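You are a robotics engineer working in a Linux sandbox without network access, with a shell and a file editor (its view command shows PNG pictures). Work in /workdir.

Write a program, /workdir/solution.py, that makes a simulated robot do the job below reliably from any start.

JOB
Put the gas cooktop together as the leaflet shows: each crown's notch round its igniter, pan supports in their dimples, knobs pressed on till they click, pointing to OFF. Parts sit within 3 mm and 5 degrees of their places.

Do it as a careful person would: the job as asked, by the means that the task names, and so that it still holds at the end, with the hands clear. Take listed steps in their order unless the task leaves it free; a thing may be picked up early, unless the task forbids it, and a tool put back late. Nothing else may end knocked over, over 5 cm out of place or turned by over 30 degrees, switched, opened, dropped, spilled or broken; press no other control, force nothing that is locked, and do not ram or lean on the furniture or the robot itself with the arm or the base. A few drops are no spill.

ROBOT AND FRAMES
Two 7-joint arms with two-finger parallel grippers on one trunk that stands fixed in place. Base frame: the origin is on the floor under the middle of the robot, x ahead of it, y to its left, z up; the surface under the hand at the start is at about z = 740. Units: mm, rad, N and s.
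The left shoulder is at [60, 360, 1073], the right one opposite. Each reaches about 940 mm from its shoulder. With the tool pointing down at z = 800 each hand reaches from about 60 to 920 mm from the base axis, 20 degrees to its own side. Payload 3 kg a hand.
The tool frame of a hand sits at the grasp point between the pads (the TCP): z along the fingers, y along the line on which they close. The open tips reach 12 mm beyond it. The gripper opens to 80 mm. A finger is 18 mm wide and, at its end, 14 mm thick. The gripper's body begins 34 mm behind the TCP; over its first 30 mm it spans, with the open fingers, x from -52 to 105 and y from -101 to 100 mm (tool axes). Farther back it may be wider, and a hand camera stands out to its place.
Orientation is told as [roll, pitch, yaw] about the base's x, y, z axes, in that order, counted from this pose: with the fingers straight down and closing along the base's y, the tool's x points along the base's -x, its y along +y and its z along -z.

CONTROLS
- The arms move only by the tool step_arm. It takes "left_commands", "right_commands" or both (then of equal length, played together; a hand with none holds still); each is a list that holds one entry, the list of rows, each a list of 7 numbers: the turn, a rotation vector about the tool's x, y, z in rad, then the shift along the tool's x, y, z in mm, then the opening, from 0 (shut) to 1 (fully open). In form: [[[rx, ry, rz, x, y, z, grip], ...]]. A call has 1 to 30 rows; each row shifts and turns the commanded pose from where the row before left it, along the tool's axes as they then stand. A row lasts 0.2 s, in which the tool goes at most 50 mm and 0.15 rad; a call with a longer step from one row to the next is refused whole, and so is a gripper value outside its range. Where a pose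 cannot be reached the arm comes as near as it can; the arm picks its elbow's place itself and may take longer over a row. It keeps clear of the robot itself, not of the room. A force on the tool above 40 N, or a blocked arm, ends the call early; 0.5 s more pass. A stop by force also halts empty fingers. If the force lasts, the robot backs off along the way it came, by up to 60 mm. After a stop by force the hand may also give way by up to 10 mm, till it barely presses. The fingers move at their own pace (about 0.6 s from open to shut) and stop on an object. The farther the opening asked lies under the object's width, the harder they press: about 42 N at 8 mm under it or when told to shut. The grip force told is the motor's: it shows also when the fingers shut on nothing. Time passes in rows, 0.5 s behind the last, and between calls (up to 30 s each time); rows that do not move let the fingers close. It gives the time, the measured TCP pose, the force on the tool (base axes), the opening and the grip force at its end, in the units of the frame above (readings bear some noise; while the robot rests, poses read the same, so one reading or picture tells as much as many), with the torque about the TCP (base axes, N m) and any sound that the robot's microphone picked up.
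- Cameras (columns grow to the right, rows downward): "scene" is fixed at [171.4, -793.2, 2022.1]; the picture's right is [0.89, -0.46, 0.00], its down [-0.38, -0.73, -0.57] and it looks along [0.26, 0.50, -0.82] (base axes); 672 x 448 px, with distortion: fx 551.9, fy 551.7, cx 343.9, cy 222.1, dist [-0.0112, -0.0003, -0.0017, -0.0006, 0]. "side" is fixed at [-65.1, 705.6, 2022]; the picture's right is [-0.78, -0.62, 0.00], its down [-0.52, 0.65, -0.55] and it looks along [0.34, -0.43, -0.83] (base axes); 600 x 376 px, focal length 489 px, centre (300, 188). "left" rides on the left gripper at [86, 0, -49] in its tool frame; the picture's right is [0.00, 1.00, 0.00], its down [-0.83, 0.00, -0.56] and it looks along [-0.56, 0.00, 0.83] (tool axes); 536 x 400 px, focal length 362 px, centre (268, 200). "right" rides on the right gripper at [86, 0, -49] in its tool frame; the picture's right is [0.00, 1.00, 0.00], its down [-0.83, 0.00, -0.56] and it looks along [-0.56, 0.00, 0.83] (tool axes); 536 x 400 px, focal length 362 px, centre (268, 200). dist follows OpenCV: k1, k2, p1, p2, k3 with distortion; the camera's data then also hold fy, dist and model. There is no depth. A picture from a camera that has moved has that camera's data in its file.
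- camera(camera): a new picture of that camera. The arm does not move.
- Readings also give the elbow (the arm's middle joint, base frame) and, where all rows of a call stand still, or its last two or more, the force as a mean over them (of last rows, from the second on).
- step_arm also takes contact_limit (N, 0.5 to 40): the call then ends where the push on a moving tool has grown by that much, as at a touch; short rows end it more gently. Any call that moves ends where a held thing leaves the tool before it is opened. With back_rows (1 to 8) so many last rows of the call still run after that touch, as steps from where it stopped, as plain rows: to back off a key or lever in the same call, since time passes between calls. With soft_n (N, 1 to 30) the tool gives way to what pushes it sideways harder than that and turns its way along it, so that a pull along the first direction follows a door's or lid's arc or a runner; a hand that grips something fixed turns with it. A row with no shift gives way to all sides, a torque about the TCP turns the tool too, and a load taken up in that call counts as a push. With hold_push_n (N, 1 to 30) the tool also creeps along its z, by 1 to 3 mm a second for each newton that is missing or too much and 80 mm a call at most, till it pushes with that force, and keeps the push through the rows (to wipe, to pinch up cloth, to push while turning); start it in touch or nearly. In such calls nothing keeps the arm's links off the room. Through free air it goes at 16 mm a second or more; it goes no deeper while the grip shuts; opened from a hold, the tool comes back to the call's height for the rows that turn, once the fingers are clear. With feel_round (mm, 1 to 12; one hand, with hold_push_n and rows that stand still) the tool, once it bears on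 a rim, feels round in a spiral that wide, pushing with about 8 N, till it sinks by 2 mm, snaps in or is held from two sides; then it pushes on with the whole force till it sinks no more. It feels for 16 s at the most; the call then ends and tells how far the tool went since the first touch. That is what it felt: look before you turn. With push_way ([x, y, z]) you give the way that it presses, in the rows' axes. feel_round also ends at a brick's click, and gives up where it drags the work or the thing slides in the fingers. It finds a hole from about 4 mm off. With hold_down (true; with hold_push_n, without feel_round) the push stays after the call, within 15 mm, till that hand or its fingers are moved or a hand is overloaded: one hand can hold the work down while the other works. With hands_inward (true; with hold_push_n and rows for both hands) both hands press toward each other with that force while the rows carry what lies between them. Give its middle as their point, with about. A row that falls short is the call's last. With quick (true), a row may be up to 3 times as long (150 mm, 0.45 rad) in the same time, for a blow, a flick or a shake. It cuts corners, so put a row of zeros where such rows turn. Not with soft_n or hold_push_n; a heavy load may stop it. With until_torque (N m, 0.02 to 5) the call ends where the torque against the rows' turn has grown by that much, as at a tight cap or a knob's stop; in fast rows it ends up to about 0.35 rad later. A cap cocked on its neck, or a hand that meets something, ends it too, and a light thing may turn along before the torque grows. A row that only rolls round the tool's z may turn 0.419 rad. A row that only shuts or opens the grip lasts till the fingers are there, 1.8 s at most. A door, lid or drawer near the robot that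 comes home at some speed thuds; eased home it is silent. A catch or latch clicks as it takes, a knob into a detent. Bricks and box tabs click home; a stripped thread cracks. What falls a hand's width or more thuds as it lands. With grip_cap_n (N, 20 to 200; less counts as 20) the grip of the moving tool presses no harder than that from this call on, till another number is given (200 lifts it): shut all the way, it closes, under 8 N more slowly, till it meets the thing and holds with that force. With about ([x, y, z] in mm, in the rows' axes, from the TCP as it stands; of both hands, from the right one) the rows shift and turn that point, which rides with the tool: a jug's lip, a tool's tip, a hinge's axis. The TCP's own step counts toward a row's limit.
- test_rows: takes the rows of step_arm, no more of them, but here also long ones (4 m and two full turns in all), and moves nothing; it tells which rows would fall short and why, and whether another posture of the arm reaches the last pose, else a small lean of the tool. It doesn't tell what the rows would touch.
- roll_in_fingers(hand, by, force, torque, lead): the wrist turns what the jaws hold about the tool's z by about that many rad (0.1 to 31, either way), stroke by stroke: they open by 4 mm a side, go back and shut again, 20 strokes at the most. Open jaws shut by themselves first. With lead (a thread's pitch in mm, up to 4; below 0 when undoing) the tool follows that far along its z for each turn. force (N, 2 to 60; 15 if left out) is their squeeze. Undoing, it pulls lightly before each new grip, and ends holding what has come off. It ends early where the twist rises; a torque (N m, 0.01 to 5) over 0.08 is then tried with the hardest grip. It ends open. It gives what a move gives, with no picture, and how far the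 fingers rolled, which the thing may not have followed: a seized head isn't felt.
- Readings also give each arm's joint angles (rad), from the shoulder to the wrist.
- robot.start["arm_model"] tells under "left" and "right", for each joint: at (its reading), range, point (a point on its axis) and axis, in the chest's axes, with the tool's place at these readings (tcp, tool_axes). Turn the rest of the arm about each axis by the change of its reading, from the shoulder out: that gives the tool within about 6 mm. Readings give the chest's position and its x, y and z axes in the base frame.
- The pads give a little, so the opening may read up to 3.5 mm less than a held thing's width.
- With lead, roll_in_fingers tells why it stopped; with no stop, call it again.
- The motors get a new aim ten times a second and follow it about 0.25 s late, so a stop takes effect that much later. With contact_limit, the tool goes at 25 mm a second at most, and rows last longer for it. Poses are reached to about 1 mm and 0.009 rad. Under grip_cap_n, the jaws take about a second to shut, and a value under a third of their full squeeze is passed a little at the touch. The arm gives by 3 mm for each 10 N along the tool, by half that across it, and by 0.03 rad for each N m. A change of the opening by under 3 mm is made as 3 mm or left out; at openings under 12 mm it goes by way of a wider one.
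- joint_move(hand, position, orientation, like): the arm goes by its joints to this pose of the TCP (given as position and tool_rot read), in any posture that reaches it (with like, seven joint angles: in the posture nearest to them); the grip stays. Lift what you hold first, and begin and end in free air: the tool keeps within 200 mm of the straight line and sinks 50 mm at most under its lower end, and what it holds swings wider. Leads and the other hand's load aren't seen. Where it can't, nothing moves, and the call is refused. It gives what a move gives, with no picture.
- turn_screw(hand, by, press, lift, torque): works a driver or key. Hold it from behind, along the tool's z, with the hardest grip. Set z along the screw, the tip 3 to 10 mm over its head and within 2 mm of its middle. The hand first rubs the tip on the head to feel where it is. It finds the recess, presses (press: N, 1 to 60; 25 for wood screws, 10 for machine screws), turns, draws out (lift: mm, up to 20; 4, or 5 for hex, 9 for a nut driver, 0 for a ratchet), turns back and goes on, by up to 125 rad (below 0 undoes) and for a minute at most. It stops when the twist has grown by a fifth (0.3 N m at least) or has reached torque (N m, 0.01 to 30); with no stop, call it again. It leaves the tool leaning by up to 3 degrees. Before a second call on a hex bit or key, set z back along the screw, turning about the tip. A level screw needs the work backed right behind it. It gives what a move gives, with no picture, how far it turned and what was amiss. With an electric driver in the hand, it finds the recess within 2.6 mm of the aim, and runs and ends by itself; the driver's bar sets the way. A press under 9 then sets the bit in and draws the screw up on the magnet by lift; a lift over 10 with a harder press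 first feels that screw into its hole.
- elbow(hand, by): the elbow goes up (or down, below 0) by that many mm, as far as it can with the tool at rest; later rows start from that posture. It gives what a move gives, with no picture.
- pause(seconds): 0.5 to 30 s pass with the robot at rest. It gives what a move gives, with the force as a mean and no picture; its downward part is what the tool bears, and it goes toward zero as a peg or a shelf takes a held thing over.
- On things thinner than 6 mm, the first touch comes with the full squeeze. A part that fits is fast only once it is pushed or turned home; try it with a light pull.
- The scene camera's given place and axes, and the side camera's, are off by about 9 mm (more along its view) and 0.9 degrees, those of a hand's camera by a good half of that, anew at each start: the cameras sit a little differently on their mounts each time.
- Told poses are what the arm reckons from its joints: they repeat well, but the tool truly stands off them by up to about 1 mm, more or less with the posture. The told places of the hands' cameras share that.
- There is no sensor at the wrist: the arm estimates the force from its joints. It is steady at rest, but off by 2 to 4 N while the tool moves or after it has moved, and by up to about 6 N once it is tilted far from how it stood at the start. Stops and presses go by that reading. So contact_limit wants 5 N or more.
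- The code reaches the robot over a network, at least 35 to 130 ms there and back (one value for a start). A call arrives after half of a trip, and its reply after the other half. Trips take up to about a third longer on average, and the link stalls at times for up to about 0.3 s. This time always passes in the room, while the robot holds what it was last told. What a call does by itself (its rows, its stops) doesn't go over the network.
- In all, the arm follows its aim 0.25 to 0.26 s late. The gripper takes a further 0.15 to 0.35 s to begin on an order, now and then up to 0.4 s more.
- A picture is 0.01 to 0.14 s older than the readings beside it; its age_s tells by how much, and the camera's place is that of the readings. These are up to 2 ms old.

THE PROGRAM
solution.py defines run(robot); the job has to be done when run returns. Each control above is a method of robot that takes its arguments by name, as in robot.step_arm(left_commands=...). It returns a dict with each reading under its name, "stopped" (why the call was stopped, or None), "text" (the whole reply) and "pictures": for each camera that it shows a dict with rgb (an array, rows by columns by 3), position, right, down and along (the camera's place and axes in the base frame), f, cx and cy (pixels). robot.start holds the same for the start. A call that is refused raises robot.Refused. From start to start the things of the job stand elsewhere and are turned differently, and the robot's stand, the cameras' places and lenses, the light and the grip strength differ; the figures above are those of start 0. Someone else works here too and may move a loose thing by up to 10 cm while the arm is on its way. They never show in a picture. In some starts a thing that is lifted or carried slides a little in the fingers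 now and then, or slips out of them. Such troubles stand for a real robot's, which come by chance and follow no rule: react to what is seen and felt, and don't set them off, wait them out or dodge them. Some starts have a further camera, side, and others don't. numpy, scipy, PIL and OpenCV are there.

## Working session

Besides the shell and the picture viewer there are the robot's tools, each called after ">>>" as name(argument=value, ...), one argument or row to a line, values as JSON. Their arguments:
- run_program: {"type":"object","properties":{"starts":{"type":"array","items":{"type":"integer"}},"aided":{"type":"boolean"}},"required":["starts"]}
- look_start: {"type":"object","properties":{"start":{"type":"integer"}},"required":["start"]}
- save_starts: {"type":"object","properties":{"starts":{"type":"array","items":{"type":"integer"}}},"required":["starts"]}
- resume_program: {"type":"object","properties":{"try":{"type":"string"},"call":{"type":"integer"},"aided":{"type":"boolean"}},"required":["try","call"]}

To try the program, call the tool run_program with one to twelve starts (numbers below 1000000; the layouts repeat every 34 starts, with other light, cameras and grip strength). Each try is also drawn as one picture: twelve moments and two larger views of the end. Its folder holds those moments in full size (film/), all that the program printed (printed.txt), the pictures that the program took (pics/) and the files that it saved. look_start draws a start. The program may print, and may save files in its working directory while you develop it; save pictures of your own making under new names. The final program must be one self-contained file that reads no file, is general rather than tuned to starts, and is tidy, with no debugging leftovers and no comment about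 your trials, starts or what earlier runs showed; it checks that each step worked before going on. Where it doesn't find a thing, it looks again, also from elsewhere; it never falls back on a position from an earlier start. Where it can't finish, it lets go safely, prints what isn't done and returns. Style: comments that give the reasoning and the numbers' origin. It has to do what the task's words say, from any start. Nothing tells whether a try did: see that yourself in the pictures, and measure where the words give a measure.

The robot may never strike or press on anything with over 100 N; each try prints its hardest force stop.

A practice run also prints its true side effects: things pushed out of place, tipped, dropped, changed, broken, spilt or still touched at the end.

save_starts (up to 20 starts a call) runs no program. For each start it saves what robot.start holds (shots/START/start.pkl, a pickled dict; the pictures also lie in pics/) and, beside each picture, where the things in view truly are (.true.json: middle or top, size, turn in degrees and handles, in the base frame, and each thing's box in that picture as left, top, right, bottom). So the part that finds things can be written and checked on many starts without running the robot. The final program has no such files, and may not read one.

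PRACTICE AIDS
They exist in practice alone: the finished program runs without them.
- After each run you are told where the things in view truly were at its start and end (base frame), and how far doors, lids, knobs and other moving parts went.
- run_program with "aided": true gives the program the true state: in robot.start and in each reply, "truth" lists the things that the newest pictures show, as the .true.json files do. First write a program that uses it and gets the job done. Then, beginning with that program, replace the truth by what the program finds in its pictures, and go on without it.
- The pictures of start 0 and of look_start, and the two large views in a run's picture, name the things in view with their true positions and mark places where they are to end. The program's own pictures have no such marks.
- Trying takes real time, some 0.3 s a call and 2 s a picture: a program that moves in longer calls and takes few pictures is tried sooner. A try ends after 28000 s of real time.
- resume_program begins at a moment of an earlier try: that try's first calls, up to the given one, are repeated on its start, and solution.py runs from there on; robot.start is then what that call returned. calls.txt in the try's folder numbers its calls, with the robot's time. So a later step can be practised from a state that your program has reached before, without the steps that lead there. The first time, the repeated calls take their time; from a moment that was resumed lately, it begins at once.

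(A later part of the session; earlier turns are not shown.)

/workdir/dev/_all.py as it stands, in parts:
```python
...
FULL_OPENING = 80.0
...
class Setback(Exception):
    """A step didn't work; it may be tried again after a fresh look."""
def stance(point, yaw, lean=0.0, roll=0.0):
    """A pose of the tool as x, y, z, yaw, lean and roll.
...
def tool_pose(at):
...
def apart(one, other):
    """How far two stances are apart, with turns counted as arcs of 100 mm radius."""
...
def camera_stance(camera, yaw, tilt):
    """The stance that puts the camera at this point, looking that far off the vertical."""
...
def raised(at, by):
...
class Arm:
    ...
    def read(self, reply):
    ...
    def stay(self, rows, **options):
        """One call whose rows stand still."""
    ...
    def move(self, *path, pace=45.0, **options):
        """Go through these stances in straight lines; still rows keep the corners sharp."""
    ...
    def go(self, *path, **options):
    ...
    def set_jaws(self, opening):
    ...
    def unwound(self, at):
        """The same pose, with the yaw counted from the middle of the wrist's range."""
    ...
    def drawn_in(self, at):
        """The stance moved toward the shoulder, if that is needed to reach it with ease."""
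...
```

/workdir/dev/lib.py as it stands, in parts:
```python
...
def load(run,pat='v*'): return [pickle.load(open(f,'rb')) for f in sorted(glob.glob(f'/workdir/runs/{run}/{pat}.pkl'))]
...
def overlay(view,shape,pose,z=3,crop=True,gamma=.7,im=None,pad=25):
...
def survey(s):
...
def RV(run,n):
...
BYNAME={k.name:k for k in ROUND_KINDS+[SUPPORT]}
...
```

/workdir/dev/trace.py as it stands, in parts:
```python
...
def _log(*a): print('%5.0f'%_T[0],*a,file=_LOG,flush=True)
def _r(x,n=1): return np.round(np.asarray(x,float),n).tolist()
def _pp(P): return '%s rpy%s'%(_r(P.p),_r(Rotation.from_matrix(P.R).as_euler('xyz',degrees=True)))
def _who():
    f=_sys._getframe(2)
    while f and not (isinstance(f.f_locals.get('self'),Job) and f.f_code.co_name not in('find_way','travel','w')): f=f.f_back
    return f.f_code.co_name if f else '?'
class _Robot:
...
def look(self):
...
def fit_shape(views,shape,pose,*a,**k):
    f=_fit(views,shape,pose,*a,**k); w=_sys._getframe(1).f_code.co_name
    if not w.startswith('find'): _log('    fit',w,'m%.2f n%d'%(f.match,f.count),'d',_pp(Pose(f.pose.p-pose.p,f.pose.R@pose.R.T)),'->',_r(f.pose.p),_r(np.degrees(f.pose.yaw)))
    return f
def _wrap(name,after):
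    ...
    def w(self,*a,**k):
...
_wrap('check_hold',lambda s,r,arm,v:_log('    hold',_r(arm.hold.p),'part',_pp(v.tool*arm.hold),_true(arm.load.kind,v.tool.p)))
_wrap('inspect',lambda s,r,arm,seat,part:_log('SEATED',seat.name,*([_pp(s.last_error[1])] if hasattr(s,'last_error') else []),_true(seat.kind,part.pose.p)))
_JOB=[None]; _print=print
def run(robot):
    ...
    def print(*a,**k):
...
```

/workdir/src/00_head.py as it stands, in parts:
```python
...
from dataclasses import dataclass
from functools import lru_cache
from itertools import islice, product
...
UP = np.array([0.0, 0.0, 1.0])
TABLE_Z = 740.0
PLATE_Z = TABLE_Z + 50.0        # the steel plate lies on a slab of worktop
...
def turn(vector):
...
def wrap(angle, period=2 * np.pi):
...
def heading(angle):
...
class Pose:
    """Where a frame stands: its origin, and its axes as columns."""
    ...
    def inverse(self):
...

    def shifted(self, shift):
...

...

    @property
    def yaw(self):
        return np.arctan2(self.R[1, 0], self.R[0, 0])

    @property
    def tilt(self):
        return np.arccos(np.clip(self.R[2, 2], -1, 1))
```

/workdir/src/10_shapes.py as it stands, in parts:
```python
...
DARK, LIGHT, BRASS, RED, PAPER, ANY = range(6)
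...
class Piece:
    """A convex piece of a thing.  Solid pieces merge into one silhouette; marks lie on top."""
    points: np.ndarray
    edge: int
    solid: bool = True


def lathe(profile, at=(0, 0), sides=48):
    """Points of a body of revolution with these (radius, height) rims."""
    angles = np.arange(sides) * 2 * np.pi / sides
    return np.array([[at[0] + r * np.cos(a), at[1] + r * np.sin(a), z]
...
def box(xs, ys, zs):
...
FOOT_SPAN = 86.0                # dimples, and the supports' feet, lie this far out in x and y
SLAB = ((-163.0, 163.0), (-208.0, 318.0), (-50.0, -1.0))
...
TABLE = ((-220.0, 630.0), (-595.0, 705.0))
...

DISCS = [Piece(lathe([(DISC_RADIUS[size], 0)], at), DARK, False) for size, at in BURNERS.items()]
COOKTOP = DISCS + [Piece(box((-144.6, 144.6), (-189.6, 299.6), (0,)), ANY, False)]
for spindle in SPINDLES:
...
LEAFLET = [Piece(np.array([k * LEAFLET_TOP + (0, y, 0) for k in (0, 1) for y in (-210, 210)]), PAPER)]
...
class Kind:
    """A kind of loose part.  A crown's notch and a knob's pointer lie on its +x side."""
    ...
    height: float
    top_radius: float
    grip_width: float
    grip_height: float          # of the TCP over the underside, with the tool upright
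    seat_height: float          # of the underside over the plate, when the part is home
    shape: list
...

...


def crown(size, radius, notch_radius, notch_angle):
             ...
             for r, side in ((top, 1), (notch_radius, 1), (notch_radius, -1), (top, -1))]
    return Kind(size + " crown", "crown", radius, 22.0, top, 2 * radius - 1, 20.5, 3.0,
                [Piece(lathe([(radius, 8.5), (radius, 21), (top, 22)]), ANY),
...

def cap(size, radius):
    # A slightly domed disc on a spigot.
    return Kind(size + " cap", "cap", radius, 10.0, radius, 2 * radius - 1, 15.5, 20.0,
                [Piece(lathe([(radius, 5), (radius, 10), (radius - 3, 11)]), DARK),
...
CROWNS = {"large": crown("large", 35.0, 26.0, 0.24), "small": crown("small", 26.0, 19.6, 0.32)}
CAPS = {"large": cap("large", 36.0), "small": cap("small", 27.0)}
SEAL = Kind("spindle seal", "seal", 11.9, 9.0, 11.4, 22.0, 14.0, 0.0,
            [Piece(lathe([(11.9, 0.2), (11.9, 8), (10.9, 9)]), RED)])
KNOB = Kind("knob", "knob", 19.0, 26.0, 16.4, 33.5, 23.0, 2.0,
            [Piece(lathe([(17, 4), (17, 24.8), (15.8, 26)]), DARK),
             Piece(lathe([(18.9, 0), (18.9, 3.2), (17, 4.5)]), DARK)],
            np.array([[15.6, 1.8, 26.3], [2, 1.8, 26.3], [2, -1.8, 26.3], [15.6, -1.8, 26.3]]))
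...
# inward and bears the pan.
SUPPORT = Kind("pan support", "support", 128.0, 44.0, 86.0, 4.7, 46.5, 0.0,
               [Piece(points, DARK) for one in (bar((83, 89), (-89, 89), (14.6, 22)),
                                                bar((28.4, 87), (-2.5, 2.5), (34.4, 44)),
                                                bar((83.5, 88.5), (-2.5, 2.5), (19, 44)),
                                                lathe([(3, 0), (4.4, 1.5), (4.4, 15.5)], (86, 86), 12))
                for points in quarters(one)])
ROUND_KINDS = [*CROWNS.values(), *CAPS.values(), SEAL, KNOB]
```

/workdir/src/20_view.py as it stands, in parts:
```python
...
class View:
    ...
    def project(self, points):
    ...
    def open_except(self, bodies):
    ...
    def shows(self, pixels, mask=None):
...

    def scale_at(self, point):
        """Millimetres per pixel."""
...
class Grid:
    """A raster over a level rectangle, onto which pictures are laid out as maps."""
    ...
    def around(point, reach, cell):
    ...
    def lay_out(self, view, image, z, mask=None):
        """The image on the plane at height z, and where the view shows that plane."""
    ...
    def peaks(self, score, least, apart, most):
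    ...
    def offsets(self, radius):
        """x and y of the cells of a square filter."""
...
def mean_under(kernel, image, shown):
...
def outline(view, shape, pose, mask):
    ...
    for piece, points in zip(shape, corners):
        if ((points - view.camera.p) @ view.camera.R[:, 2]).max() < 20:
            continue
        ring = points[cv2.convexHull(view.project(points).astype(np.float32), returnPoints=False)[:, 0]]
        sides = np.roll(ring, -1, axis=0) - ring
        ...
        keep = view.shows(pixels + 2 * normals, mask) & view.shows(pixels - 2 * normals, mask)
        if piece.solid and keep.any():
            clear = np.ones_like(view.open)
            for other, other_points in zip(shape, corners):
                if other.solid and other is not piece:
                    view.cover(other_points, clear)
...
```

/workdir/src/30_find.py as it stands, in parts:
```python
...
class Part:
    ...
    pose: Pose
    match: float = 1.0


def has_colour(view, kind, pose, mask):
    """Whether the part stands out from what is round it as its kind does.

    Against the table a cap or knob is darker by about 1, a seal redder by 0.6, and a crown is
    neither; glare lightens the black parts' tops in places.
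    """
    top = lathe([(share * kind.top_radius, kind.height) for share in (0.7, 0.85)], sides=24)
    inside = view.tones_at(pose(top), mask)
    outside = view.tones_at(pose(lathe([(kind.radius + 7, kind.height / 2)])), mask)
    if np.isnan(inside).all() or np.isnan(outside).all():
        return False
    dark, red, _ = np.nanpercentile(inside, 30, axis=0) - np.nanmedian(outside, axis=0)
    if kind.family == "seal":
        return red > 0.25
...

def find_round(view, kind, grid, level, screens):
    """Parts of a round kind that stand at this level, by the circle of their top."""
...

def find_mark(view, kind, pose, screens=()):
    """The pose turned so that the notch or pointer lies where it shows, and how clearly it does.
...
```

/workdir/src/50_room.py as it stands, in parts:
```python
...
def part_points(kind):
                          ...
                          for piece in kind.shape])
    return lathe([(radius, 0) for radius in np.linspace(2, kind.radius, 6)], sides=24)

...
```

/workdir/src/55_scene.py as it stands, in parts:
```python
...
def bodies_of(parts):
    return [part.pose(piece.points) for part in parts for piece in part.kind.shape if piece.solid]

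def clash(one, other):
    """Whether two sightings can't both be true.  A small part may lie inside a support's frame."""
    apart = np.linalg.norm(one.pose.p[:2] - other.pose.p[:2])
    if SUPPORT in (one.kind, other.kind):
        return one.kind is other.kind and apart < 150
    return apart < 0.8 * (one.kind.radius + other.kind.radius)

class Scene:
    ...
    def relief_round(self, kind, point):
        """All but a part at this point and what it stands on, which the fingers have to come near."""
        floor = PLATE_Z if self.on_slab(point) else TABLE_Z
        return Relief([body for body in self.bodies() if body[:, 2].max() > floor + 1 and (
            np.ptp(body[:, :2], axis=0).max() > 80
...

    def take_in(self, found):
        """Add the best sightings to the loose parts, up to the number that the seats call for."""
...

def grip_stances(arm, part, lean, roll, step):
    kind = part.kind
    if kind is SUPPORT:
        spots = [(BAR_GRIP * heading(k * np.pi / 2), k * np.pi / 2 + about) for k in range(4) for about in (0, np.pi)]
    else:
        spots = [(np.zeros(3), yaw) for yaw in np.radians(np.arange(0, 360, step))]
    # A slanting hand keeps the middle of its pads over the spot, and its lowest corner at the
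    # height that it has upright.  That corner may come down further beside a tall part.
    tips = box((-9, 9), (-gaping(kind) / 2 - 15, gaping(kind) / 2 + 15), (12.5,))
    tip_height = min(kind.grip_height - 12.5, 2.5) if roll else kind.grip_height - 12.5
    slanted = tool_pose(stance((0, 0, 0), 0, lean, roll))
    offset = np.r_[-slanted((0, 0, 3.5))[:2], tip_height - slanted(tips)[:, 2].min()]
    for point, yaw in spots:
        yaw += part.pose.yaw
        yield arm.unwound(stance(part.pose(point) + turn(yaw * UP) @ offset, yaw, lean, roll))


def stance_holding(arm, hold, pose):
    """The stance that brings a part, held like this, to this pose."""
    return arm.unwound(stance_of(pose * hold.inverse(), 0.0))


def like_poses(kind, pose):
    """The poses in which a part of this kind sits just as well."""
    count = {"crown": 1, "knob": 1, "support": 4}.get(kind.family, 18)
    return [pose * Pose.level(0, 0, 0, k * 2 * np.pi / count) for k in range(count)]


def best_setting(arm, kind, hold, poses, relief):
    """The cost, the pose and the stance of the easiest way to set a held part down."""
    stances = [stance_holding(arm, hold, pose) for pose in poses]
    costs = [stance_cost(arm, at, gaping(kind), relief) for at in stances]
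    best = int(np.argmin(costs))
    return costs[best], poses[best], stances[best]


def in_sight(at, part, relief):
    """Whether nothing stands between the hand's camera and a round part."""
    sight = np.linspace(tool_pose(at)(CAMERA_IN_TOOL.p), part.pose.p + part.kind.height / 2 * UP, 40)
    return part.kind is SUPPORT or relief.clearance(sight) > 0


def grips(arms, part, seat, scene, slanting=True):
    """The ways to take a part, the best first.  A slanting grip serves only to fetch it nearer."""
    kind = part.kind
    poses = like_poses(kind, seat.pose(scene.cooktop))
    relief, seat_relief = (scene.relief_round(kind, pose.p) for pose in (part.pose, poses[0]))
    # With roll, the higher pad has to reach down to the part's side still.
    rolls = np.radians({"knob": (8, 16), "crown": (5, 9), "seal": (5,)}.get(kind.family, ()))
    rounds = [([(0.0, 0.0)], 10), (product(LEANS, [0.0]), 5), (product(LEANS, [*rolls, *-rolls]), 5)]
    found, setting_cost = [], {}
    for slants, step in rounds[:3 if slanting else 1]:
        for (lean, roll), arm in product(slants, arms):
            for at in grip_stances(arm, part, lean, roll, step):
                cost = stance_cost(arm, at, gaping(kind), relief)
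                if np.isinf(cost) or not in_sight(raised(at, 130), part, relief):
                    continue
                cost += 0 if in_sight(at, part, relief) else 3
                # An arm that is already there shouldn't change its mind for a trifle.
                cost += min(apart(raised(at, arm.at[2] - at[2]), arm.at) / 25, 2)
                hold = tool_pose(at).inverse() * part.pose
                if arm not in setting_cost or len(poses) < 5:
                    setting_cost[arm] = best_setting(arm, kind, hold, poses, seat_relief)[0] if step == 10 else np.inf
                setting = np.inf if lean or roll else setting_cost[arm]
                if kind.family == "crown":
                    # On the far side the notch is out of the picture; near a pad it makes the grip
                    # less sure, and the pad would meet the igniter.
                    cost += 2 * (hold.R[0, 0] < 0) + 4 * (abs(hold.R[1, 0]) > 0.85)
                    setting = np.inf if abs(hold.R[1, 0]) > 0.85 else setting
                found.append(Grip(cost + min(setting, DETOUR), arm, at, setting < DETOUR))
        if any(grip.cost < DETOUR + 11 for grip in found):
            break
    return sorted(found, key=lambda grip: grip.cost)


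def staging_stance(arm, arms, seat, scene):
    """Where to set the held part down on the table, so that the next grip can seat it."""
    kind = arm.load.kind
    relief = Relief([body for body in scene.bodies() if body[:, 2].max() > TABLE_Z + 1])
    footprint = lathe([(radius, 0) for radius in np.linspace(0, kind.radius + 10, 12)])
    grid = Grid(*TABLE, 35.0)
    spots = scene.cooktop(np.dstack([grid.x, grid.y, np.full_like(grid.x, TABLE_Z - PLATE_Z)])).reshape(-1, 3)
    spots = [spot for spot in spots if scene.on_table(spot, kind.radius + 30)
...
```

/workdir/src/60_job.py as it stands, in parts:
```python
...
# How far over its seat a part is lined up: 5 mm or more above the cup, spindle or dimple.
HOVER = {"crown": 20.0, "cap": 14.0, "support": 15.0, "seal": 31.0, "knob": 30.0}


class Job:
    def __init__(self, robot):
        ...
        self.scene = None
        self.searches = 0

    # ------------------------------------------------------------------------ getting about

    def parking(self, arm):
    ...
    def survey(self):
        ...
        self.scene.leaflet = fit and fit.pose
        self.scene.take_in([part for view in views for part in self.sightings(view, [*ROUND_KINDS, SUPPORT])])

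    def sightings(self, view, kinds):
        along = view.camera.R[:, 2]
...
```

View /workdir/v/m.png

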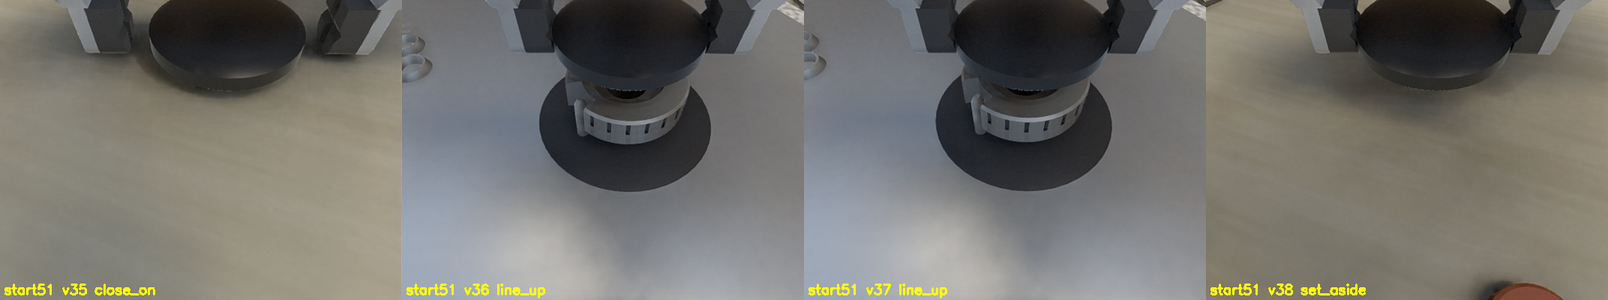

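```bash
cd /workdir && cp -r src /tmp/src_018 && python - <<'E'
def sub(p,pairs):
    s=open(p).read()
    for a,b in pairs:
        assert a in s,(p,a)
        s=s.replace(a,b)
    open(p,'w').write(s)
def cut(p,start,end,new):
    s=open(p).read(); i=s.index(start); j=s.index(end,i) if end else len(s)
    open(p,'w').write(s[:i]+new+s[j:])

sub('src/00_head.py',[("from functools import lru_cache","from functools import cached_property, lru_cache")])
sub('src/10_shapes.py',[
('''    """A convex piece of a thing.  Solid pieces merge into one silhouette; marks lie on top."""
    points: np.ndarray
    edge: int
    solid: bool = True
''','''    """A convex piece of a thing.

    Solid pieces (face 0) merge into one silhouette.  The others are flat marks, which show
    from above (face 1) or from below (face -1).
    """
    points: np.ndarray
    edge: int
    face: int = 0
'''),
("DARK, False)","DARK, 1)"),("ANY, False)","ANY, 1)"),
('''    top_radius: float
    grip_width: float
''','''    top_radius: float
    rim_height: float           # of the middle of the side that the pads bear on
    grip_width: float
'''),
('''    @property
    def marked_shape(self):
''','''    @property
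    def middle(self):
        return self.rim_height * UP

    @cached_property
    def corners(self):
        return np.vstack([piece.points for piece in self.shape])

    def resting(self, axes, point):
        """The pose with these axes whose middle is over the point, and its lowest corner level with it."""
        return Pose(point - axes @ self.middle * (1, 1, 0) - (self.corners @ axes[2]).min() * UP, axes)

    @property
    def marked_shape(self):
'''),
('radius, 22.0, top, 2 * radius - 1','radius, 22.0, top, 15.0, 2 * radius - 1'),
('''                 Piece(lathe([(9, 17)]), ANY, 1)], np.array(notch))''','''                 Piece(lathe([(9, 17)]), ANY, 1),
                 Piece(lathe([(13.6, 0)]), ANY, -1),
                 Piece(lathe([(9, 0)]), ANY, -1)], np.array(notch))'''),
('radius, 10.0, radius, 2 * radius - 1','radius, 10.0, radius, 7.5, 2 * radius - 1'),
('''SEAL = Kind("spindle seal", "seal", 11.9, 9.0, 11.4, 22.0, 14.0, 0.0,
            [Piece(lathe([(11.9, 0.2), (11.9, 8), (10.9, 9)]), RED)])''','''# A rubber ring whose top has a bevelled edge and whose hole is countersunk underneath.
SEAL = Kind("spindle seal", "seal", 11.9, 9.0, 11.4, 4.5, 22.0, 14.0, 0.0,
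            [Piece(lathe([(11.9, 0.2), (11.9, 8), (10.9, 9)]), RED)])'''),
('26.0, 16.4, 33.5','26.0, 16.4, 14.0, 33.5'),
('44.0, 86.0, 4.7','44.0, 86.0, 39.0, 4.7'),
])
sub('src/20_view.py',[
('''        if ((points - view.camera.p) @ view.camera.R[:, 2]).max() < 20:
            continue
''','''        sight = points - view.camera.p
        if (sight @ view.camera.R[:, 2]).max() < 20 or piece.face * sight[0] @ pose.R[:, 2] > 0:
            continue
'''),
("if piece.solid and keep.any():","if not piece.face and keep.any():"),
("if other.solid and other is not piece:","if not other.face and other is not piece:"),
])
sub('src/30_find.py',[
('''    match: float = 1.0

''','''    match: float = 1.0

    @property
    def middle(self):
        return self.pose(self.kind.middle)

    @property
    def foot(self):
        """The point under its middle that is level with its lowest corner."""
        return np.r_[self.middle[:2], self.pose(self.kind.corners)[:, 2].min()]

    @property
    def upright(self):
        return self.pose.tilt < np.radians(4)

'''),
])
cut('src/30_find.py','def find_round(','def find_mark(','''def circle_spots(view, kind, grid, z, mask, least):
    """Where the circle of a part's top shows at height z.

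    A perfect circle scores 1.57, a straight edge or a corner under 0.8.
    """
    laid, shown = grid.lay_out(view, view.tones, z, mask)
    along_x, along_y = np.gradient(laid, axis=(0, 1))
    # Twice the edges' angle, as a complex number; the wood's grain stays under 0.025 a cell.
    doubled = ((along_x + 1j * along_y) ** 2).sum(axis=2)
    doubled /= (along_x ** 2 + along_y ** 2).sum(axis=2) + 0.025 ** 2
    x, y = grid.offsets(kind.top_radius + grid.cell)
    ring = grid.ring(kind.top_radius - grid.cell, kind.top_radius + grid.cell) * np.exp(2j * np.arctan2(y, x))
    score = mean_under(ring.real, doubled.real, shown) + mean_under(ring.imag, doubled.imag, shown)
    return [grid.point(cell, z) for cell in grid.peaks(score, least, kind.radius, 8)]


def colour_spots(view, kind, grid, z, mask):
    """Where a patch of a part's size and colour shows: red, dark, or bluer than the wood."""
    tone = view.tones @ {"seal": (0, 1, 0), "crown": (0, 0, 2)}.get(kind.family, (-0.7, 0, 0))
    laid, shown = grid.lay_out(view, np.float32(tone), z, mask)
    contrast = (mean_under(grid.ring(0, 0.8 * kind.radius), laid, shown)
                - mean_under(grid.ring(kind.radius + 3, kind.radius + 12), laid, shown))
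    return [grid.point(cell, z) for cell in grid.peaks(contrast, 0.2, kind.radius, 8)]


def square_spots(view, grid, level, mask, least):
    """The poses in which the thin dark square of a pan support's frame shows."""
    laid, shown = grid.lay_out(view, view.tones[..., 0], level + 18, mask)
    thin = np.minimum(cv2.morphologyEx(laid, cv2.MORPH_BLACKHAT, np.uint8(grid.ring(0, 12))), 0.6)
    x, y = grid.offsets(SUPPORT.radius)
    yaws = np.radians(np.arange(0, 90, 3))
    scores = []
    for yaw in yaws:
        out = np.maximum(np.abs(x * np.cos(yaw) + y * np.sin(yaw)), np.abs(y * np.cos(yaw) - x * np.sin(yaw)))
        scores.append(mean_under(np.abs(out - FOOT_SPAN) < 3, thin, shown))
    scores = np.nan_to_num(scores)
    return [Pose.level(*grid.point(cell, level), yaws[scores[:, cell[0], cell[1]].argmax()])
            for cell in grid.peaks(scores.max(axis=0), least, 80, 4)]


def grid_for(view, kind, middle, reach):
    return Grid.around(middle, reach + kind.radius, 2.5 if kind is SUPPORT else max(view.scale_at(middle), 0.8))


def rated(kind, fit, views, masks):
    """A sighting, which counts for less if only some of the part shows."""
    share = max(view.shows(view.project(fit.pose(kind.corners)), mask).mean() for view, mask in zip(views, masks))
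    return Part(kind, fit.pose, fit.match * share ** 0.5)


def find_upright(view, kind, middle, reach, screens):
    """Parts of a kind that stand on the level of this point, within reach of it."""
    mask, grid, level = view.open_except(screens), grid_for(view, kind, middle, reach), middle[2]
    if kind is SUPPORT:
        poses = square_spots(view, grid, level, mask, 0.25)
    else:
        poses = [Pose.level(*spot[:2], level) for spot in circle_spots(view, kind, grid, level + kind.height, mask, 0.85)]
        poses = [pose for pose in poses if has_colour(view, kind, pose, mask)]
    found = []
    for pose in poses:
        # From afar the level may seem a mm or two off, which mustn't stay in the pose.
        fit = fit_shape([view], kind.shape, pose, (5, 5, 1, 0, 0, 0.05 * (kind is SUPPORT)), 4.5, screens=screens)
        sight = fit.pose(kind.middle) - view.camera.p
        fit.pose = fit.pose.shifted(sight * (level - fit.pose.p[2]) / sight[2])
        found.append(rated(kind, fit, [view], [mask]))
    return [part for part in found if part.match > 0.5]


def attitudes(kind):
    """How a part may have come to rest: level either way up, propped on something, or on its side."""
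    tilts = ((0, 1), (10, 6), (20, 8)) if kind is SUPPORT else ((0, 1), (180, 1), (25, 6), (155, 6), (60, 8), (120, 8), (90, 12))
    return [turn(np.radians(tilt) * heading(2 * np.pi * k / count)) for tilt, count in tilts for k in range(count)]


def find_fallen(views, kind, middle, reach, screens, free):
    """Parts of a kind that lie any way up on about the level of this point, where free(point) holds."""
    masks = [view.open_except(screens) for view in views]
    level, spots, found = middle[2], [], []
    for view, mask in zip(views, masks):
        grid, z = grid_for(view, kind, middle, reach), level + kind.height / 2
        if kind is SUPPORT:
            seen = [pose.shifted(kind.middle) for pose in square_spots(view, grid, level, mask, 0.15)]
        else:
            seen = [Pose.level(*spot) for spot in colour_spots(view, kind, grid, z, mask)
                    + circle_spots(view, kind, grid, z, mask, 0.85)]
        for spot in seen:
            if free(spot.p) and all(np.linalg.norm(spot.p - other.p) > 7 for other, _ in spots):
                spots.append((spot, view.camera.p))
    for spot, camera in spots:
        guesses = []
        for axes in attitudes(kind):
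            height = kind.resting(axes, level * UP)(kind.middle)[2]
            centre = spot.p + (camera - spot.p) * (height - spot.p[2]) / (camera[2] - spot.p[2])
            pose = kind.resting(axes @ spot.R, np.r_[centre[:2], level])
            loose = abs(axes[2, 2]) < 0.999
            spread = (6, 6, 4 * loose, 0.15 * loose, 0.15 * loose, 0.15 * loose or 0.05 * (kind is SUPPORT))
            fit = fit_shape(views, kind.shape, pose, spread, 7, Pose(centre, np.eye(3)), screens)
            # A free pose fits better by chance, so it has to be clearly better to be believed.
            fit.match -= 0.1 * loose
            guesses.append(rated(kind, fit, views, masks))
        found.append(max(guesses, key=lambda part: part.match))
    return [part for part in found if part.match > 0.4]


''')

sub('src/50_room.py',[
("    return lathe([(radius, 0) for radius in np.linspace(2, kind.radius, 6)], sides=24)",
 "    return lathe(product(np.linspace(2, kind.radius, 6), (0, kind.height)), sides=24)")])

sub('src/55_scene.py',[
("for piece in part.kind.shape if piece.solid]","for piece in part.kind.shape if not piece.face]"),
("    apart = np.linalg.norm(one.pose.p[:2] - other.pose.p[:2])\n","    distance = np.linalg.norm(one.middle[:2] - other.middle[:2])\n"),
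("and apart < 150","and distance < 150"),("return apart < 0.8 *","return distance < 0.8 *"),
("part.pose.p + part.kind.height / 2 * UP, 40)","part.middle, 40)"),
])
cut('src/55_scene.py','    def sightings(','    def take_in(','''    def screens(self):
        """What hides the table from the cameras."""
        return [self.cooktop(box(*SLAB))] + ([self.leaflet(LEAFLET[0].points)] if self.leaflet else [])

    def sightings(self, view, kind, point, reach):
        """Parts of a kind that the view shows upright on the table, round this point."""
        found = find_upright(view, kind, np.r_[point[:2], TABLE_Z], reach, self.screens())
        return self.with_marks(view, [part for part in found if self.on_table(part.middle) and not self.on_slab(part.middle)])

    def strays(self, views, kind, point, reach):
        """Parts of a kind that lie any way up round this point, on the table or on the plate."""
        def free(spot):
            return self.on_table(spot) and not any(
                np.linalg.norm((spot - part.middle)[:2]) < min(0.6 * part.kind.radius, 20)
                for part in self.loose + self.seated if (part.kind is SUPPORT) == (kind is SUPPORT))

        found = find_fallen(views, kind, np.r_[point[:2], TABLE_Z], reach, self.screens(),
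                            lambda spot: free(spot) and not self.on_slab(spot))
        found += find_fallen(views, kind, np.r_[point[:2], PLATE_Z], reach, self.screens()[1:],
                             lambda spot: free(spot) and self.on_slab(spot))
        return self.with_marks(views[-1], [part for part in found if free(part.middle)])

    @staticmethod
    def with_marks(view, parts):
        for part in parts:
            if part.kind.mark is not None and part.upright:
                part.pose, _ = find_mark(view, part.kind, part.pose)
        return parts

''')
cut('src/55_scene.py','def grip_stances(','def stance_holding(','''def grip_stances(arm, part, lean, roll, step):
    kind, axis = part.kind, part.pose.R[:, 2]
    if kind is SUPPORT:
        spots = [(part.pose(kind.middle + BAR_GRIP * heading(turned)), part.pose.yaw + turned + about)
                 for turned in np.arange(4) * np.pi / 2 for about in (0, np.pi)]
    else:
        # The jaws have to close across the part's axis.
        first = part.pose.yaw if part.upright else np.arctan2(axis[1], axis[0])
        spots = [(part.middle, yaw) for yaw in first + np.radians(np.arange(0, 360, step))
                 if abs(axis @ heading(yaw + np.pi / 2)) < 0.18]
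    # A slanting hand keeps the middle of its pads over the spot, and its lowest corner at the
    # height that it has upright.  That corner may come down further beside a tall part.
    depth = kind.rim_height + 12.5 - kind.grip_height if axis[2] > 0.8 else 9.0
    tips = box((-9, 9), (-gaping(kind) / 2 - 15, gaping(kind) / 2 + 15), (12.5,))
    slanted, floor = tool_pose(stance((0, 0, 0), 0, lean, roll)), part.foot[2]
    for spot, yaw in spots:
        tip_height = np.clip(spot[2] - depth, floor + 1.5, floor + 2.5 if roll else np.inf)
        point = np.r_[(spot - turn(yaw * UP) @ slanted((0, 0, 3.5)))[:2], tip_height - slanted(tips)[:, 2].min()]
        yield arm.unwound(stance(point, yaw, lean, roll))


def squared(kind, hold):
    """A hold after the pads have drawn a round part into their middle and squared it to themselves."""
    if kind is SUPPORT:
        return hold
    axis = hold.R[:, 2]
    axes = turn(np.cross(axis, axis * (1, 0, 1))) @ hold.R
    return Pose(hold(kind.middle) * (1, 0, 1) - axes @ kind.middle, axes)


def righting_lean(hold):
    """The lean of the hand at which a part that is held like this stands upright."""
    return np.arctan2(-hold.R[0, 2], -hold.R[2, 2])


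def flop(hold):
    """By how much the part is still tilted when the hand leans as far as it can to right it."""
    return righting_lean(hold) - np.clip(righting_lean(hold), LEANS.min(), LEANS.max())


def upside_down(hold):
    return abs(righting_lean(hold)) > np.radians(145)


''')
cut('src/55_scene.py','def grips(',None,'''def grips(arms, part, seat, scene, slanting=True):
    """The ways to take a part, the best first.  A slanting grip serves only to fetch or right it."""
    kind = part.kind
    poses = like_poses(kind, seat.pose(scene.cooktop))
    relief, seat_relief = (scene.relief_round(kind, point) for point in (part.middle, poses[0].p))
    # With roll, the higher pad has to reach down to the part's side still.
    rolls = np.radians({"knob": (8, 16), "crown": (5, 9), "seal": (5,)}.get(kind.family, ()))
    rounds = [([(0.0, 0.0)], 10), (product(LEANS, [0.0]), 5), (product(LEANS, [*rolls, *-rolls]), 5)]
    found, setting_cost = [], {}
    for slants, step in rounds[:3 if slanting else 1]:
        for (lean, roll), arm in product(slants, arms):
            for at in grip_stances(arm, part, lean, roll, step):
                hold = tool_pose(at).inverse() * part.pose
                # Let go at a tilt of under 50 degrees, a knob or seal drops onto its base.
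                askew = np.pi - abs(righting_lean(hold)) if upside_down(hold) else abs(flop(hold))
                cost = 25 * askew + stance_cost(arm, at, gaping(kind), relief) if askew < 0.87 else np.inf
                if np.isinf(cost) or not in_sight(raised(at, 130), part, relief):
                    continue
                cost += 0 if in_sight(at, part, relief) else 3
                # An arm that is already there shouldn't change its mind for a trifle.
                cost += min(apart(raised(at, arm.at[2] - at[2]), arm.at) / 25, 2)
                setting = np.inf
                if part.upright and not lean and not roll:
                    if arm not in setting_cost or len(poses) < 5:
                        setting_cost[arm] = best_setting(arm, kind, hold, poses, seat_relief)[0]
                    setting = setting_cost[arm]
                if kind.mark is not None and part.upright:
                    # On the far side the notch or pointer is out of the picture.
                    cost += 2 * (hold.R[0, 0] < 0)
                    if kind.family == "crown" and abs(hold.R[1, 0]) > 0.85:
                        # A pad near the notch grips less surely, and would meet the igniter.
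                        cost, setting = cost + 4, np.inf
                found.append(Grip(cost + min(setting, DETOUR), arm, at, setting < DETOUR))
        if any(grip.cost < DETOUR + 11 for grip in found):
            break
    return sorted(found, key=lambda grip: grip.cost)


def staging_stance(arm, arms, seat, scene):
    """Where to set the held part down on the table; best so that the next grip can seat it."""
    kind = arm.load.kind
    hold = arm.hold.moved((0, 0, 0, 0, -flop(arm.hold), 0), Pose(arm.hold(kind.middle), np.eye(3)))
    relief = Relief([body for body in scene.bodies() if body[:, 2].max() > TABLE_Z + 1])
    footprint = lathe([(radius, 0) for radius in np.linspace(0, kind.radius + 10, 12)])
    grid = Grid(*TABLE, 35.0)
    spots = scene.cooktop(np.dstack([grid.x, grid.y, np.full_like(grid.x, TABLE_Z - PLATE_Z)])).reshape(-1, 3)
    spots = [spot for spot in spots if scene.on_table(spot, kind.radius + 30)
             and relief.clearance(footprint + spot) == MARGINS[-1]]
    target = seat.pose(scene.cooktop).p
    spots.sort(key=lambda spot: np.linalg.norm(spot - target) + 0.5 * np.linalg.norm(spot - arm.at[:3]))
    found = []
    for spot in spots:
        poses = [Pose.level(*spot, yaw) for yaw in np.radians(np.arange(0, 360, 30))]
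        cost, pose, at = best_setting(arm, kind, hold, poses, relief)
        if np.isfinite(cost):
            onward = grips(arms, Part(kind, pose), seat, scene, slanting=False)
            found.append((cost + (onward[0].cost if onward and onward[0].direct else 100), at))
            if len(found) == 60 or sum(cost < 100 for cost, _ in found) == 10:
                break
    return min(found, key=lambda entry: entry[0], default=(None, None))[1]


''')

p='src/60_job.py'
sub(p,[('''        self.searches = 0
''','''        self.searches = 0
        self.fallen = set()     # the kinds of which a part may lie any way up
        self.refusal = robot.Refused
'''),
('''"knob": 30.0}
''','''"knob": 30.0}
MEETING = np.array([430.0, 0.0, 1040.0])    # where the hands meet: high, and short of the leaflet
''')])
cut(p,'        self.scene.take_in([part for view in views for part in self.sightings(',None,'''        self.scene.take_in([part for view, kind in product(views, [*ROUND_KINDS, SUPPORT])
                            for part in self.scene.sightings(view, kind, view.aim(TABLE_Z), 420)])

    def knows_of(self, kind):
        return any(part.kind is kind for part in self.scene.loose)

    def look_round(self, arm, kind, point):
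        """Look for a part that has fallen or been moved near this point, from two sides."""
        views, yaw = [], arm.at[3]
        for side in (-60, 60):
            # From this height the camera takes in 18 cm all round.
            camera = np.r_[point[:2], TABLE_Z + 360] + side * heading(yaw + np.pi / 2)
            at = arm.unwound(arm.drawn_in(camera_stance(camera, yaw, np.radians(8))))
            self.travel(arm, self.scene.lifted_clear(arm, at))
            views.append(arm.look())
        if kind in self.fallen:
            self.scene.take_in(self.scene.strays(views, kind, point, 220))
        else:
            self.scene.take_in([part for view in views for part in self.scene.sightings(view, kind, point, 220)])

    def search(self, kind):
        """Look over the table again, each time from somewhat other places."""
        self.searches += 1
        self.fallen.add(kind)
        shift = 50 * heading(2.4 * self.searches)
        for arm in sorted(self.arms, key=lambda arm: -apart(arm.at, self.parking(arm))):
            hunches = [part for view in self.overview(arm, shift)
                       for part in self.scene.strays([view], kind, view.aim(TABLE_Z), 420)]
            for part in sorted(hunches, key=lambda part: -part.match)[:3]:
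                self.look_round(arm, kind, part.middle)
                if self.knows_of(kind):
                    return
        raise Setback(f"no {kind.name} was found")

    # ------------------------------------------------------------------------ taking a part

    def refit(self, view, part, reach, least):
        """A loose part as the view shows it, within reach (mm) of where it was; or None."""
        kind, poses = part.kind, [part.pose]
        level = abs(part.pose.R[2, 2]) > 0.998
        if level and kind in self.fallen and kind is not SUPPORT:
            poses.append(kind.resting(turn((np.pi, 0, 0)) @ part.pose.R, part.foot))
        spread = (reach, reach, 0, 0, 0, 0.05 * (kind is SUPPORT)) if level else (reach, reach, 1, 0.03, 0.03, 0.08)
        fit = max((fit_shape([view], kind.shape, pose, spread, reach, Pose(part.middle, np.eye(3))) for pose in poses),
                  key=lambda fit: fit.match)
        return Part(kind, fit.pose) if fit.match > least and fit.count >= 20 else None

    def watch(self, arm, part):
        """Look at the part below the hand; tells whether it lies still where it was thought to."""
        kind, view = part.kind, arm.look()
        seen = self.refit(view, part, 6, 0.5)
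        if seen is None:
            self.scene.loose.remove(part)
            self.look_round(arm, kind, part.middle)
            return False
        if kind.mark is not None and seen.upright:
            pose, clarity = find_mark(view, kind, seen.pose)
            pose = pose if clarity > 1.5 else seen.pose
            seen.pose = fit_shape([view], kind.marked_shape, pose, (1, 1, 0, 0, 0, 0.05), 1).pose
        moved = np.linalg.norm(seen.middle - part.middle)
        part.pose = seen.pose
        return moved < 3

    def choose(self, seat):
        if not self.knows_of(seat.kind):
            self.search(seat.kind)
        options = [(grip, part) for part in self.scene.loose if part.kind is seat.kind
                   for grip in grips(self.arms, part, seat, self.scene)[:1]]
        if not options:
            raise Setback(f"no hand can get at the {seat.kind.name}")
        return min(options, key=lambda option: option[0].cost)

    def take(self, seat):
        """Close a hand on a part for this seat."""
        still = None
        for _ in range(10):
            grip, part = self.choose(seat)
            arm, relief = grip.arm, self.scene.relief_round(part.kind, part.middle)
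            above = next(at for at in (raised(grip.at, by) for by in (70, 100, 130)) if in_sight(at, part, relief))
            if part is not still or apart(arm.at, above) > 25:
                self.travel(arm, above)
                arm.set_jaws(gaping(part.kind))
                still = part if self.watch(arm, part) else None
            elif self.close_on(arm, part, grip.at, in_sight(grip.at, part, relief)):
                return grip
            else:
                still = None
        raise Setback(f"the {seat.kind.name} couldn't be gripped")

    def close_on(self, arm, part, at, visible):
        """Go down round the part and grip it, unless it has been moved meanwhile."""
        above = raised(at, arm.at[2] - at[2])
        arm.go(above)
        arm.move(at, pace=5.0, contact_limit=8)
        # In the hand's shadow less of the outline shows.
        seen = self.refit(arm.look(), part, 3, 0.3) if visible else part
        if arm.at[2] < at[2] + 2.5 and seen and np.linalg.norm(seen.middle - part.middle) < 3:
            at = at + stance((seen.middle - part.middle) * (1, 1, 0), 0)
            part.pose = seen.pose
            if apart(arm.at, at) > 1:
                arm.move(at, pace=5.0, contact_limit=8)
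            if self.clasp(arm, part):
                self.scene.loose.remove(part)
                return True
        arm.go(raised(arm.at, above[2] - arm.at[2]))
        return False

    def clasp(self, arm, part):
        """Shut the jaws; if they don't find the part's width, they open again."""
        arm.set_jaws(0)
        if not -3.5 < arm.opening - part.kind.grip_width < 5:
            arm.set_jaws(gaping(part.kind))
            return False
        arm.load, arm.hold = part, squared(part.kind, arm.tool.inverse() * part.pose)
        return True

    def hand_over(self, giver):
        """Turn a part over: the other hand takes it from the opposite side, with its jaws crosswise."""
        taker, = (arm for arm in self.arms if arm is not giver)
        part, kind = giver.load, giver.load.kind
        facing = {arm: stance(MEETING, 0, arm.outward * np.pi / 4, -arm.outward * np.pi / 2) for arm in self.arms}
        back = {arm: stance((0, 90 * arm.outward, 0), 0) for arm in self.arms}
        upright = {arm: stance(MEETING + (0, 300 * arm.outward, 0), 0) for arm in self.arms}
        self.travel(giver, upright[giver])
        giver.go(facing[giver], pace=30.0)
        part.pose = giver.tool * giver.hold
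        at = stance(part.middle + (kind.grip_height - kind.rim_height) * giver.tool.R[:, 2], *facing[taker][3:])
        taker.go(upright[taker], at + back[taker])
        taker.set_jaws(gaping(kind))
        taker.move(at, pace=5.0, contact_limit=8)
        if apart(taker.at, at) < 3 and self.clasp(taker, part):
            giver.set_jaws(gaping(kind))
            giver.load = None
        for arm in sorted(self.arms, key=lambda arm: arm.load is not None):
            arm.go(arm.at + back[arm], upright[arm], pace=30.0)
        if giver.load:
            raise Setback(f"the {kind.name} couldn't be handed over")
        return taker

    # ------------------------------------------------------------------------ setting it down

    def check_hold(self, arm, view):
        """Measure anew how the part sits in the fingers, where it may have slid by some mm."""
        kind = arm.load.kind
        if arm.opening < kind.grip_width - 3.5:
            raise Setback(f"the {kind.name} has slipped")
        # The pointer is seen too much aslant here to tell a knob's turn better than before the grip.
        turning = 0.03 if kind.family in ("crown", "support") else 0
        frame = Pose(view.tool((0, 0, 3.5)), view.tool.R)
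        fits = []
        for slide in ((0, 0, 0), (0, 0, 4), (4, 0, 0), (-4, 0, 0), (0, 0, 8)):
            fits.append(fit_shape([view], kind.marked_shape, view.tool * arm.hold.shifted(slide),
                                  (1.5, 0.5, 0.7, 0, 0.01, turning), 3, frame))
            if fits[-1].match > 0.55:
                break
        fit = max(fits, key=lambda fit: fit.match + 0.15 * (fit is fits[0]))
        if fit.match < 0.25:
            raise Setback(f"the {kind.name} has shifted in the fingers")
        # A cap's glossy rim may hardly show against its crown; such a fit only tells that it is there.
        if fit.match > 0.45:
            arm.hold = view.tool.inverse() * fit.pose

    def let_go(self, arm):
        part = arm.load
        part.pose = arm.tool * arm.hold
        arm.set_jaws(gaping(part.kind))
        arm.load = None
        self.scene.loose.append(part)
        arm.go(raised(arm.at, 55), pace=15.0)
        return part

    def put_down(self, arm):
        """Lower the held part till it bears on something, and let go of it."""
        kind = arm.load.kind
        height = Part(kind, arm.tool * arm.hold).foot[2] - TABLE_Z
        arm.move(raised(arm.at, -height - 4), pace=4.0, contact_limit=6)
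        part = self.let_go(arm)
        part.pose = Pose.level(*part.middle[:2], self.scene.floor(part.middle), part.pose.yaw)

    def set_aside(self, arm, seat):
        """Put the part on a free spot of the table, from which it can be taken to its seat."""
        if upside_down(arm.hold):
            arm = self.hand_over(arm)
        at = staging_stance(arm, self.arms, seat, self.scene)
        if at is None:
            raise Setback("there is no room on the table")
        self.travel(arm, raised(at, 30))
        self.put_down(arm)

    def plate_in(self, view, parts):
        """The cooktop as this view has it, which takes out what the arm's posture adds."""
        frame = Pose(view.tool.p * (1, 1, 0) + PLATE_Z * UP, np.eye(3))
        fit = fit_shape([view], COOKTOP, self.scene.cooktop, (1.5, 1.5, 0.5, 0, 0, 0.003), 2.5, frame,
                        bodies_of(self.scene.seated + parts))
        return fit.pose if fit.match > 0.4 and fit.count > 30 else self.scene.cooktop

    def line_up(self, arm, seat):
        """Bring the part over its seat; gives the stance that puts it home."""
        kind, home = seat.kind, seat.pose(self.scene.cooktop)
        cost, pose, at = best_setting(arm, kind, arm.hold, like_poses(kind, home),
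                                      self.scene.relief_round(kind, home.p))
        if np.isinf(cost):
            raise Setback(f"the {kind.name} can't be seated in this grip")
        on_plate = self.scene.cooktop.inverse() * pose
        self.travel(arm, raised(at, HOVER[kind.family] + 6))
        for _ in range(4):
            view = arm.look()
            self.check_hold(arm, view)
            plate = self.plate_in(view, [Part(kind, view.tool * arm.hold)])
            at = stance_holding(arm, arm.hold, plate * on_plate)
            off = apart(raised(at, arm.at[2] - at[2]), arm.at)
            arm.go(raised(at, HOVER[kind.family]))
            if off < 1.5:
                break
        return at

    def put_home(self, arm, seat):
        kind = seat.kind
        at = self.line_up(arm, seat)
        arm.heard = ""
        arm.move(raised(at, -3), pace=2.5, contact_limit=6)
        if arm.at[2] > at[2] + 3:
            arm.stay(10, hold_push_n=6, feel_round=4)
        if arm.at[2] > at[2] + 4:
            raise Setback(f"the {kind.name} doesn't go in")
        if kind is SEAL:
            arm.move(raised(arm.at, -8), pace=1.0, contact_limit=14)
        if kind is KNOB:
            # A push fit takes up to about 25 N, and the force that is told may be 4 N off.
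            for push in (30, 37, 37):
                if not arm.heard:
                    arm.move(raised(arm.at, -16), pace=1.0, contact_limit=push)
            if not arm.heard:
                raise Setback("the knob doesn't click")
        self.inspect(arm, seat, self.let_go(arm))

    def inspect(self, arm, seat, part):
        """Check that the part sits in its place; if it doesn't, it stays among the loose ones."""
        kind = seat.kind
        for again in (False, True):
            if again:
                arm.go(arm.drawn_in(raised(arm.at, 40)))
            view = arm.look()
            plate = self.plate_in(view, [part])
            home = min(like_poses(kind, seat.pose(plate)), key=lambda pose: abs(wrap(pose.yaw - part.pose.yaw)))
            turning = 0.05 if kind.mark is not None or kind is SUPPORT else 0
            fit = fit_shape([view], kind.marked_shape, home, (1, 1, 2, 0.02, 0.02, turning), 3)
            error = home.inverse() * fit.pose
            # The task allows 3 mm and 5 degrees; what is left over covers the measurement.
            if fit.match > 0.5 and np.linalg.norm(error.p) < 2.5 and max(error.tilt, abs(error.yaw)) < np.radians(3.5):
                self.scene.loose.remove(part)
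                part.pose, seat.part = fit.pose, part
                return
        self.fallen.add(kind)
        raise Setback(f"the {kind.name} doesn't sit right")

    # ------------------------------------------------------------------------ the whole job

    def empty_hands(self, seat):
        """After a setback: set aside what is still held, and look for what has slipped out."""
        for arm in self.arms:
            if arm.load:
                kind = arm.load.kind
                self.fallen.add(kind)
                arm.stay(3)     # time for empty jaws to shut
                if arm.opening > 2.5:
                    self.set_aside(arm, seat)
                else:
                    arm.load = None
                    self.look_round(arm, kind, arm.at[:3])

    def fill(self, seat):
        for _ in range(8):
            try:
                self.empty_hands(seat)
                grip = self.take(seat)
                if grip.direct and not upside_down(grip.arm.hold):
                    return self.put_home(grip.arm, seat)
                self.set_aside(grip.arm, seat)
            except (Setback, self.refusal) as setback:
                print(f"{seat.name}: {setback}")
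        for arm in self.arms:
            if arm.load:
                self.put_down(arm)

    def run(self):
        for arm in self.arms:
            arm.go(raised(arm.at, 1060 - arm.at[2]))
        self.survey()
        for seat in self.scene.seats:
            if seat.below is None or seat.below.part:
                self.fill(seat)
        for arm in self.arms:
            self.find_way(arm, self.parking(arm))
        print("not done:", [seat.name for seat in self.scene.seats if not seat.part])


def run(robot):
    Job(robot).run()
''')
sub('src/20_view.py',[('''    def scale_at(self, point):''','''    def aim(self, z):
        """The point at this height that shows in the middle of the picture."""
        along = self.camera.R[:, 2]
        return self.camera.p + along * (z - self.camera.p[2]) / along[2]

    def scale_at(self, point):''')])
sub('src/55_scene.py',[('''        floor = PLATE_Z if self.on_slab(point) else TABLE_Z
''','''        floor = self.floor(point)
'''),
('''    def screens(self):''','''    def floor(self, point):
        return PLATE_Z if self.on_slab(point) else TABLE_Z

    def lifted_clear(self, arm, at):
        """The stance, raised if need be so that the empty hand is well clear of everything."""
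        return raised(at, max(Relief(self.bodies()).shortfall(arm_points(arm, at, FULL_OPENING), MARGINS[-1]), 0))

    def screens(self):''')])
# tracing
sub('dev/trace.py',[("*([_pp(s.last_error[1])] if hasattr(s,'last_error') else []),",""),
("_JOB=[None]","_wrap('look_round',lambda s,r,arm,k,p:_log('ROUND',k.name,_r(p,0),[(_r(q.middle),_r(np.degrees(q.pose.tilt),0),_r(q.match,2)) for q in s.scene.loose if q.kind is k],[(t['centre'],t['tilt']) for t in _TRUTH[0] or [] if k.family in t['name']]))\n_JOB=[None]"),
("    if not w.startswith('find'):","    if w=='<genexpr>': w='refit'\n    if not w.startswith('find'):"),
("not in('find_way','travel','w')","not in('find_way','travel','w','<genexpr>','<listcomp>')"),
])
E
python - <<'E'
import sys; sys.path.insert(0,'/workdir/dev')
from lib import *
# flop sign check
at=stance((0,0,0),0.3,np.radians(-45)); T=tool_pose(at)
for d in (1,-1):
    P=Pose(np.zeros(3),turn(0.3*UP)@turn((0,d*np.pi/2,0))); h=T.inverse()*P
    h2=h.moved((0,0,0,0,-flop(h),0),Pose(h(KNOB.middle),np.eye(3)))
    print(np.degrees([righting_lean(h),flop(h),righting_lean(h2)]))
h=T.inverse()*Pose.level(0,0,0,1); print(np.degrees(righting_lean(h)))
def sc(v):
    s=Scene(Pose.level(*v.d['ck'][0],v.d['ck'][1])); s.loose=[Part(BYNAME[n],Pose(p,R)) for n,p,R in v.d['loose']]; return s
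vs=[RV('017_start41',n) for n in (22,)]
s=sc(vs[0]); t=time.time(); r=s.strays(vs,CROWNS['large'],vs[0].aim(740),220); print(time.time()-t,[(p.middle.round(1),np.degrees(p.pose.tilt).round(),round(p.match,2)) for p in r])
J=Job.__new__(Job); J.fallen={CROWNS['large'],SEAL}
v=RV('017_start41',23); p=max(r,key=lambda p:p.match); f=fit_shape([v],p.kind.shape,p.pose,(5,5,0,0,0,0),5); print(f.match,f.pose.p)
cv2.imwrite('/workdir/v/m.png',overlay(v,p.kind.shape,f.pose)[...,::-1])
E
```

```text
[45. 22. 23.]
[-135.  -90.  -45.]
-45.0
2.217988967895508 [(array([567.7, 408.1, 748.3]), np.float64(175.0), np.float64(0.75)), (array([471.7, 275.9, 823.6]), np.float64(119.0), np.float64(0.41))]
0.3988434461098683 [567.20250028 407.74840071 763.24332581]
```

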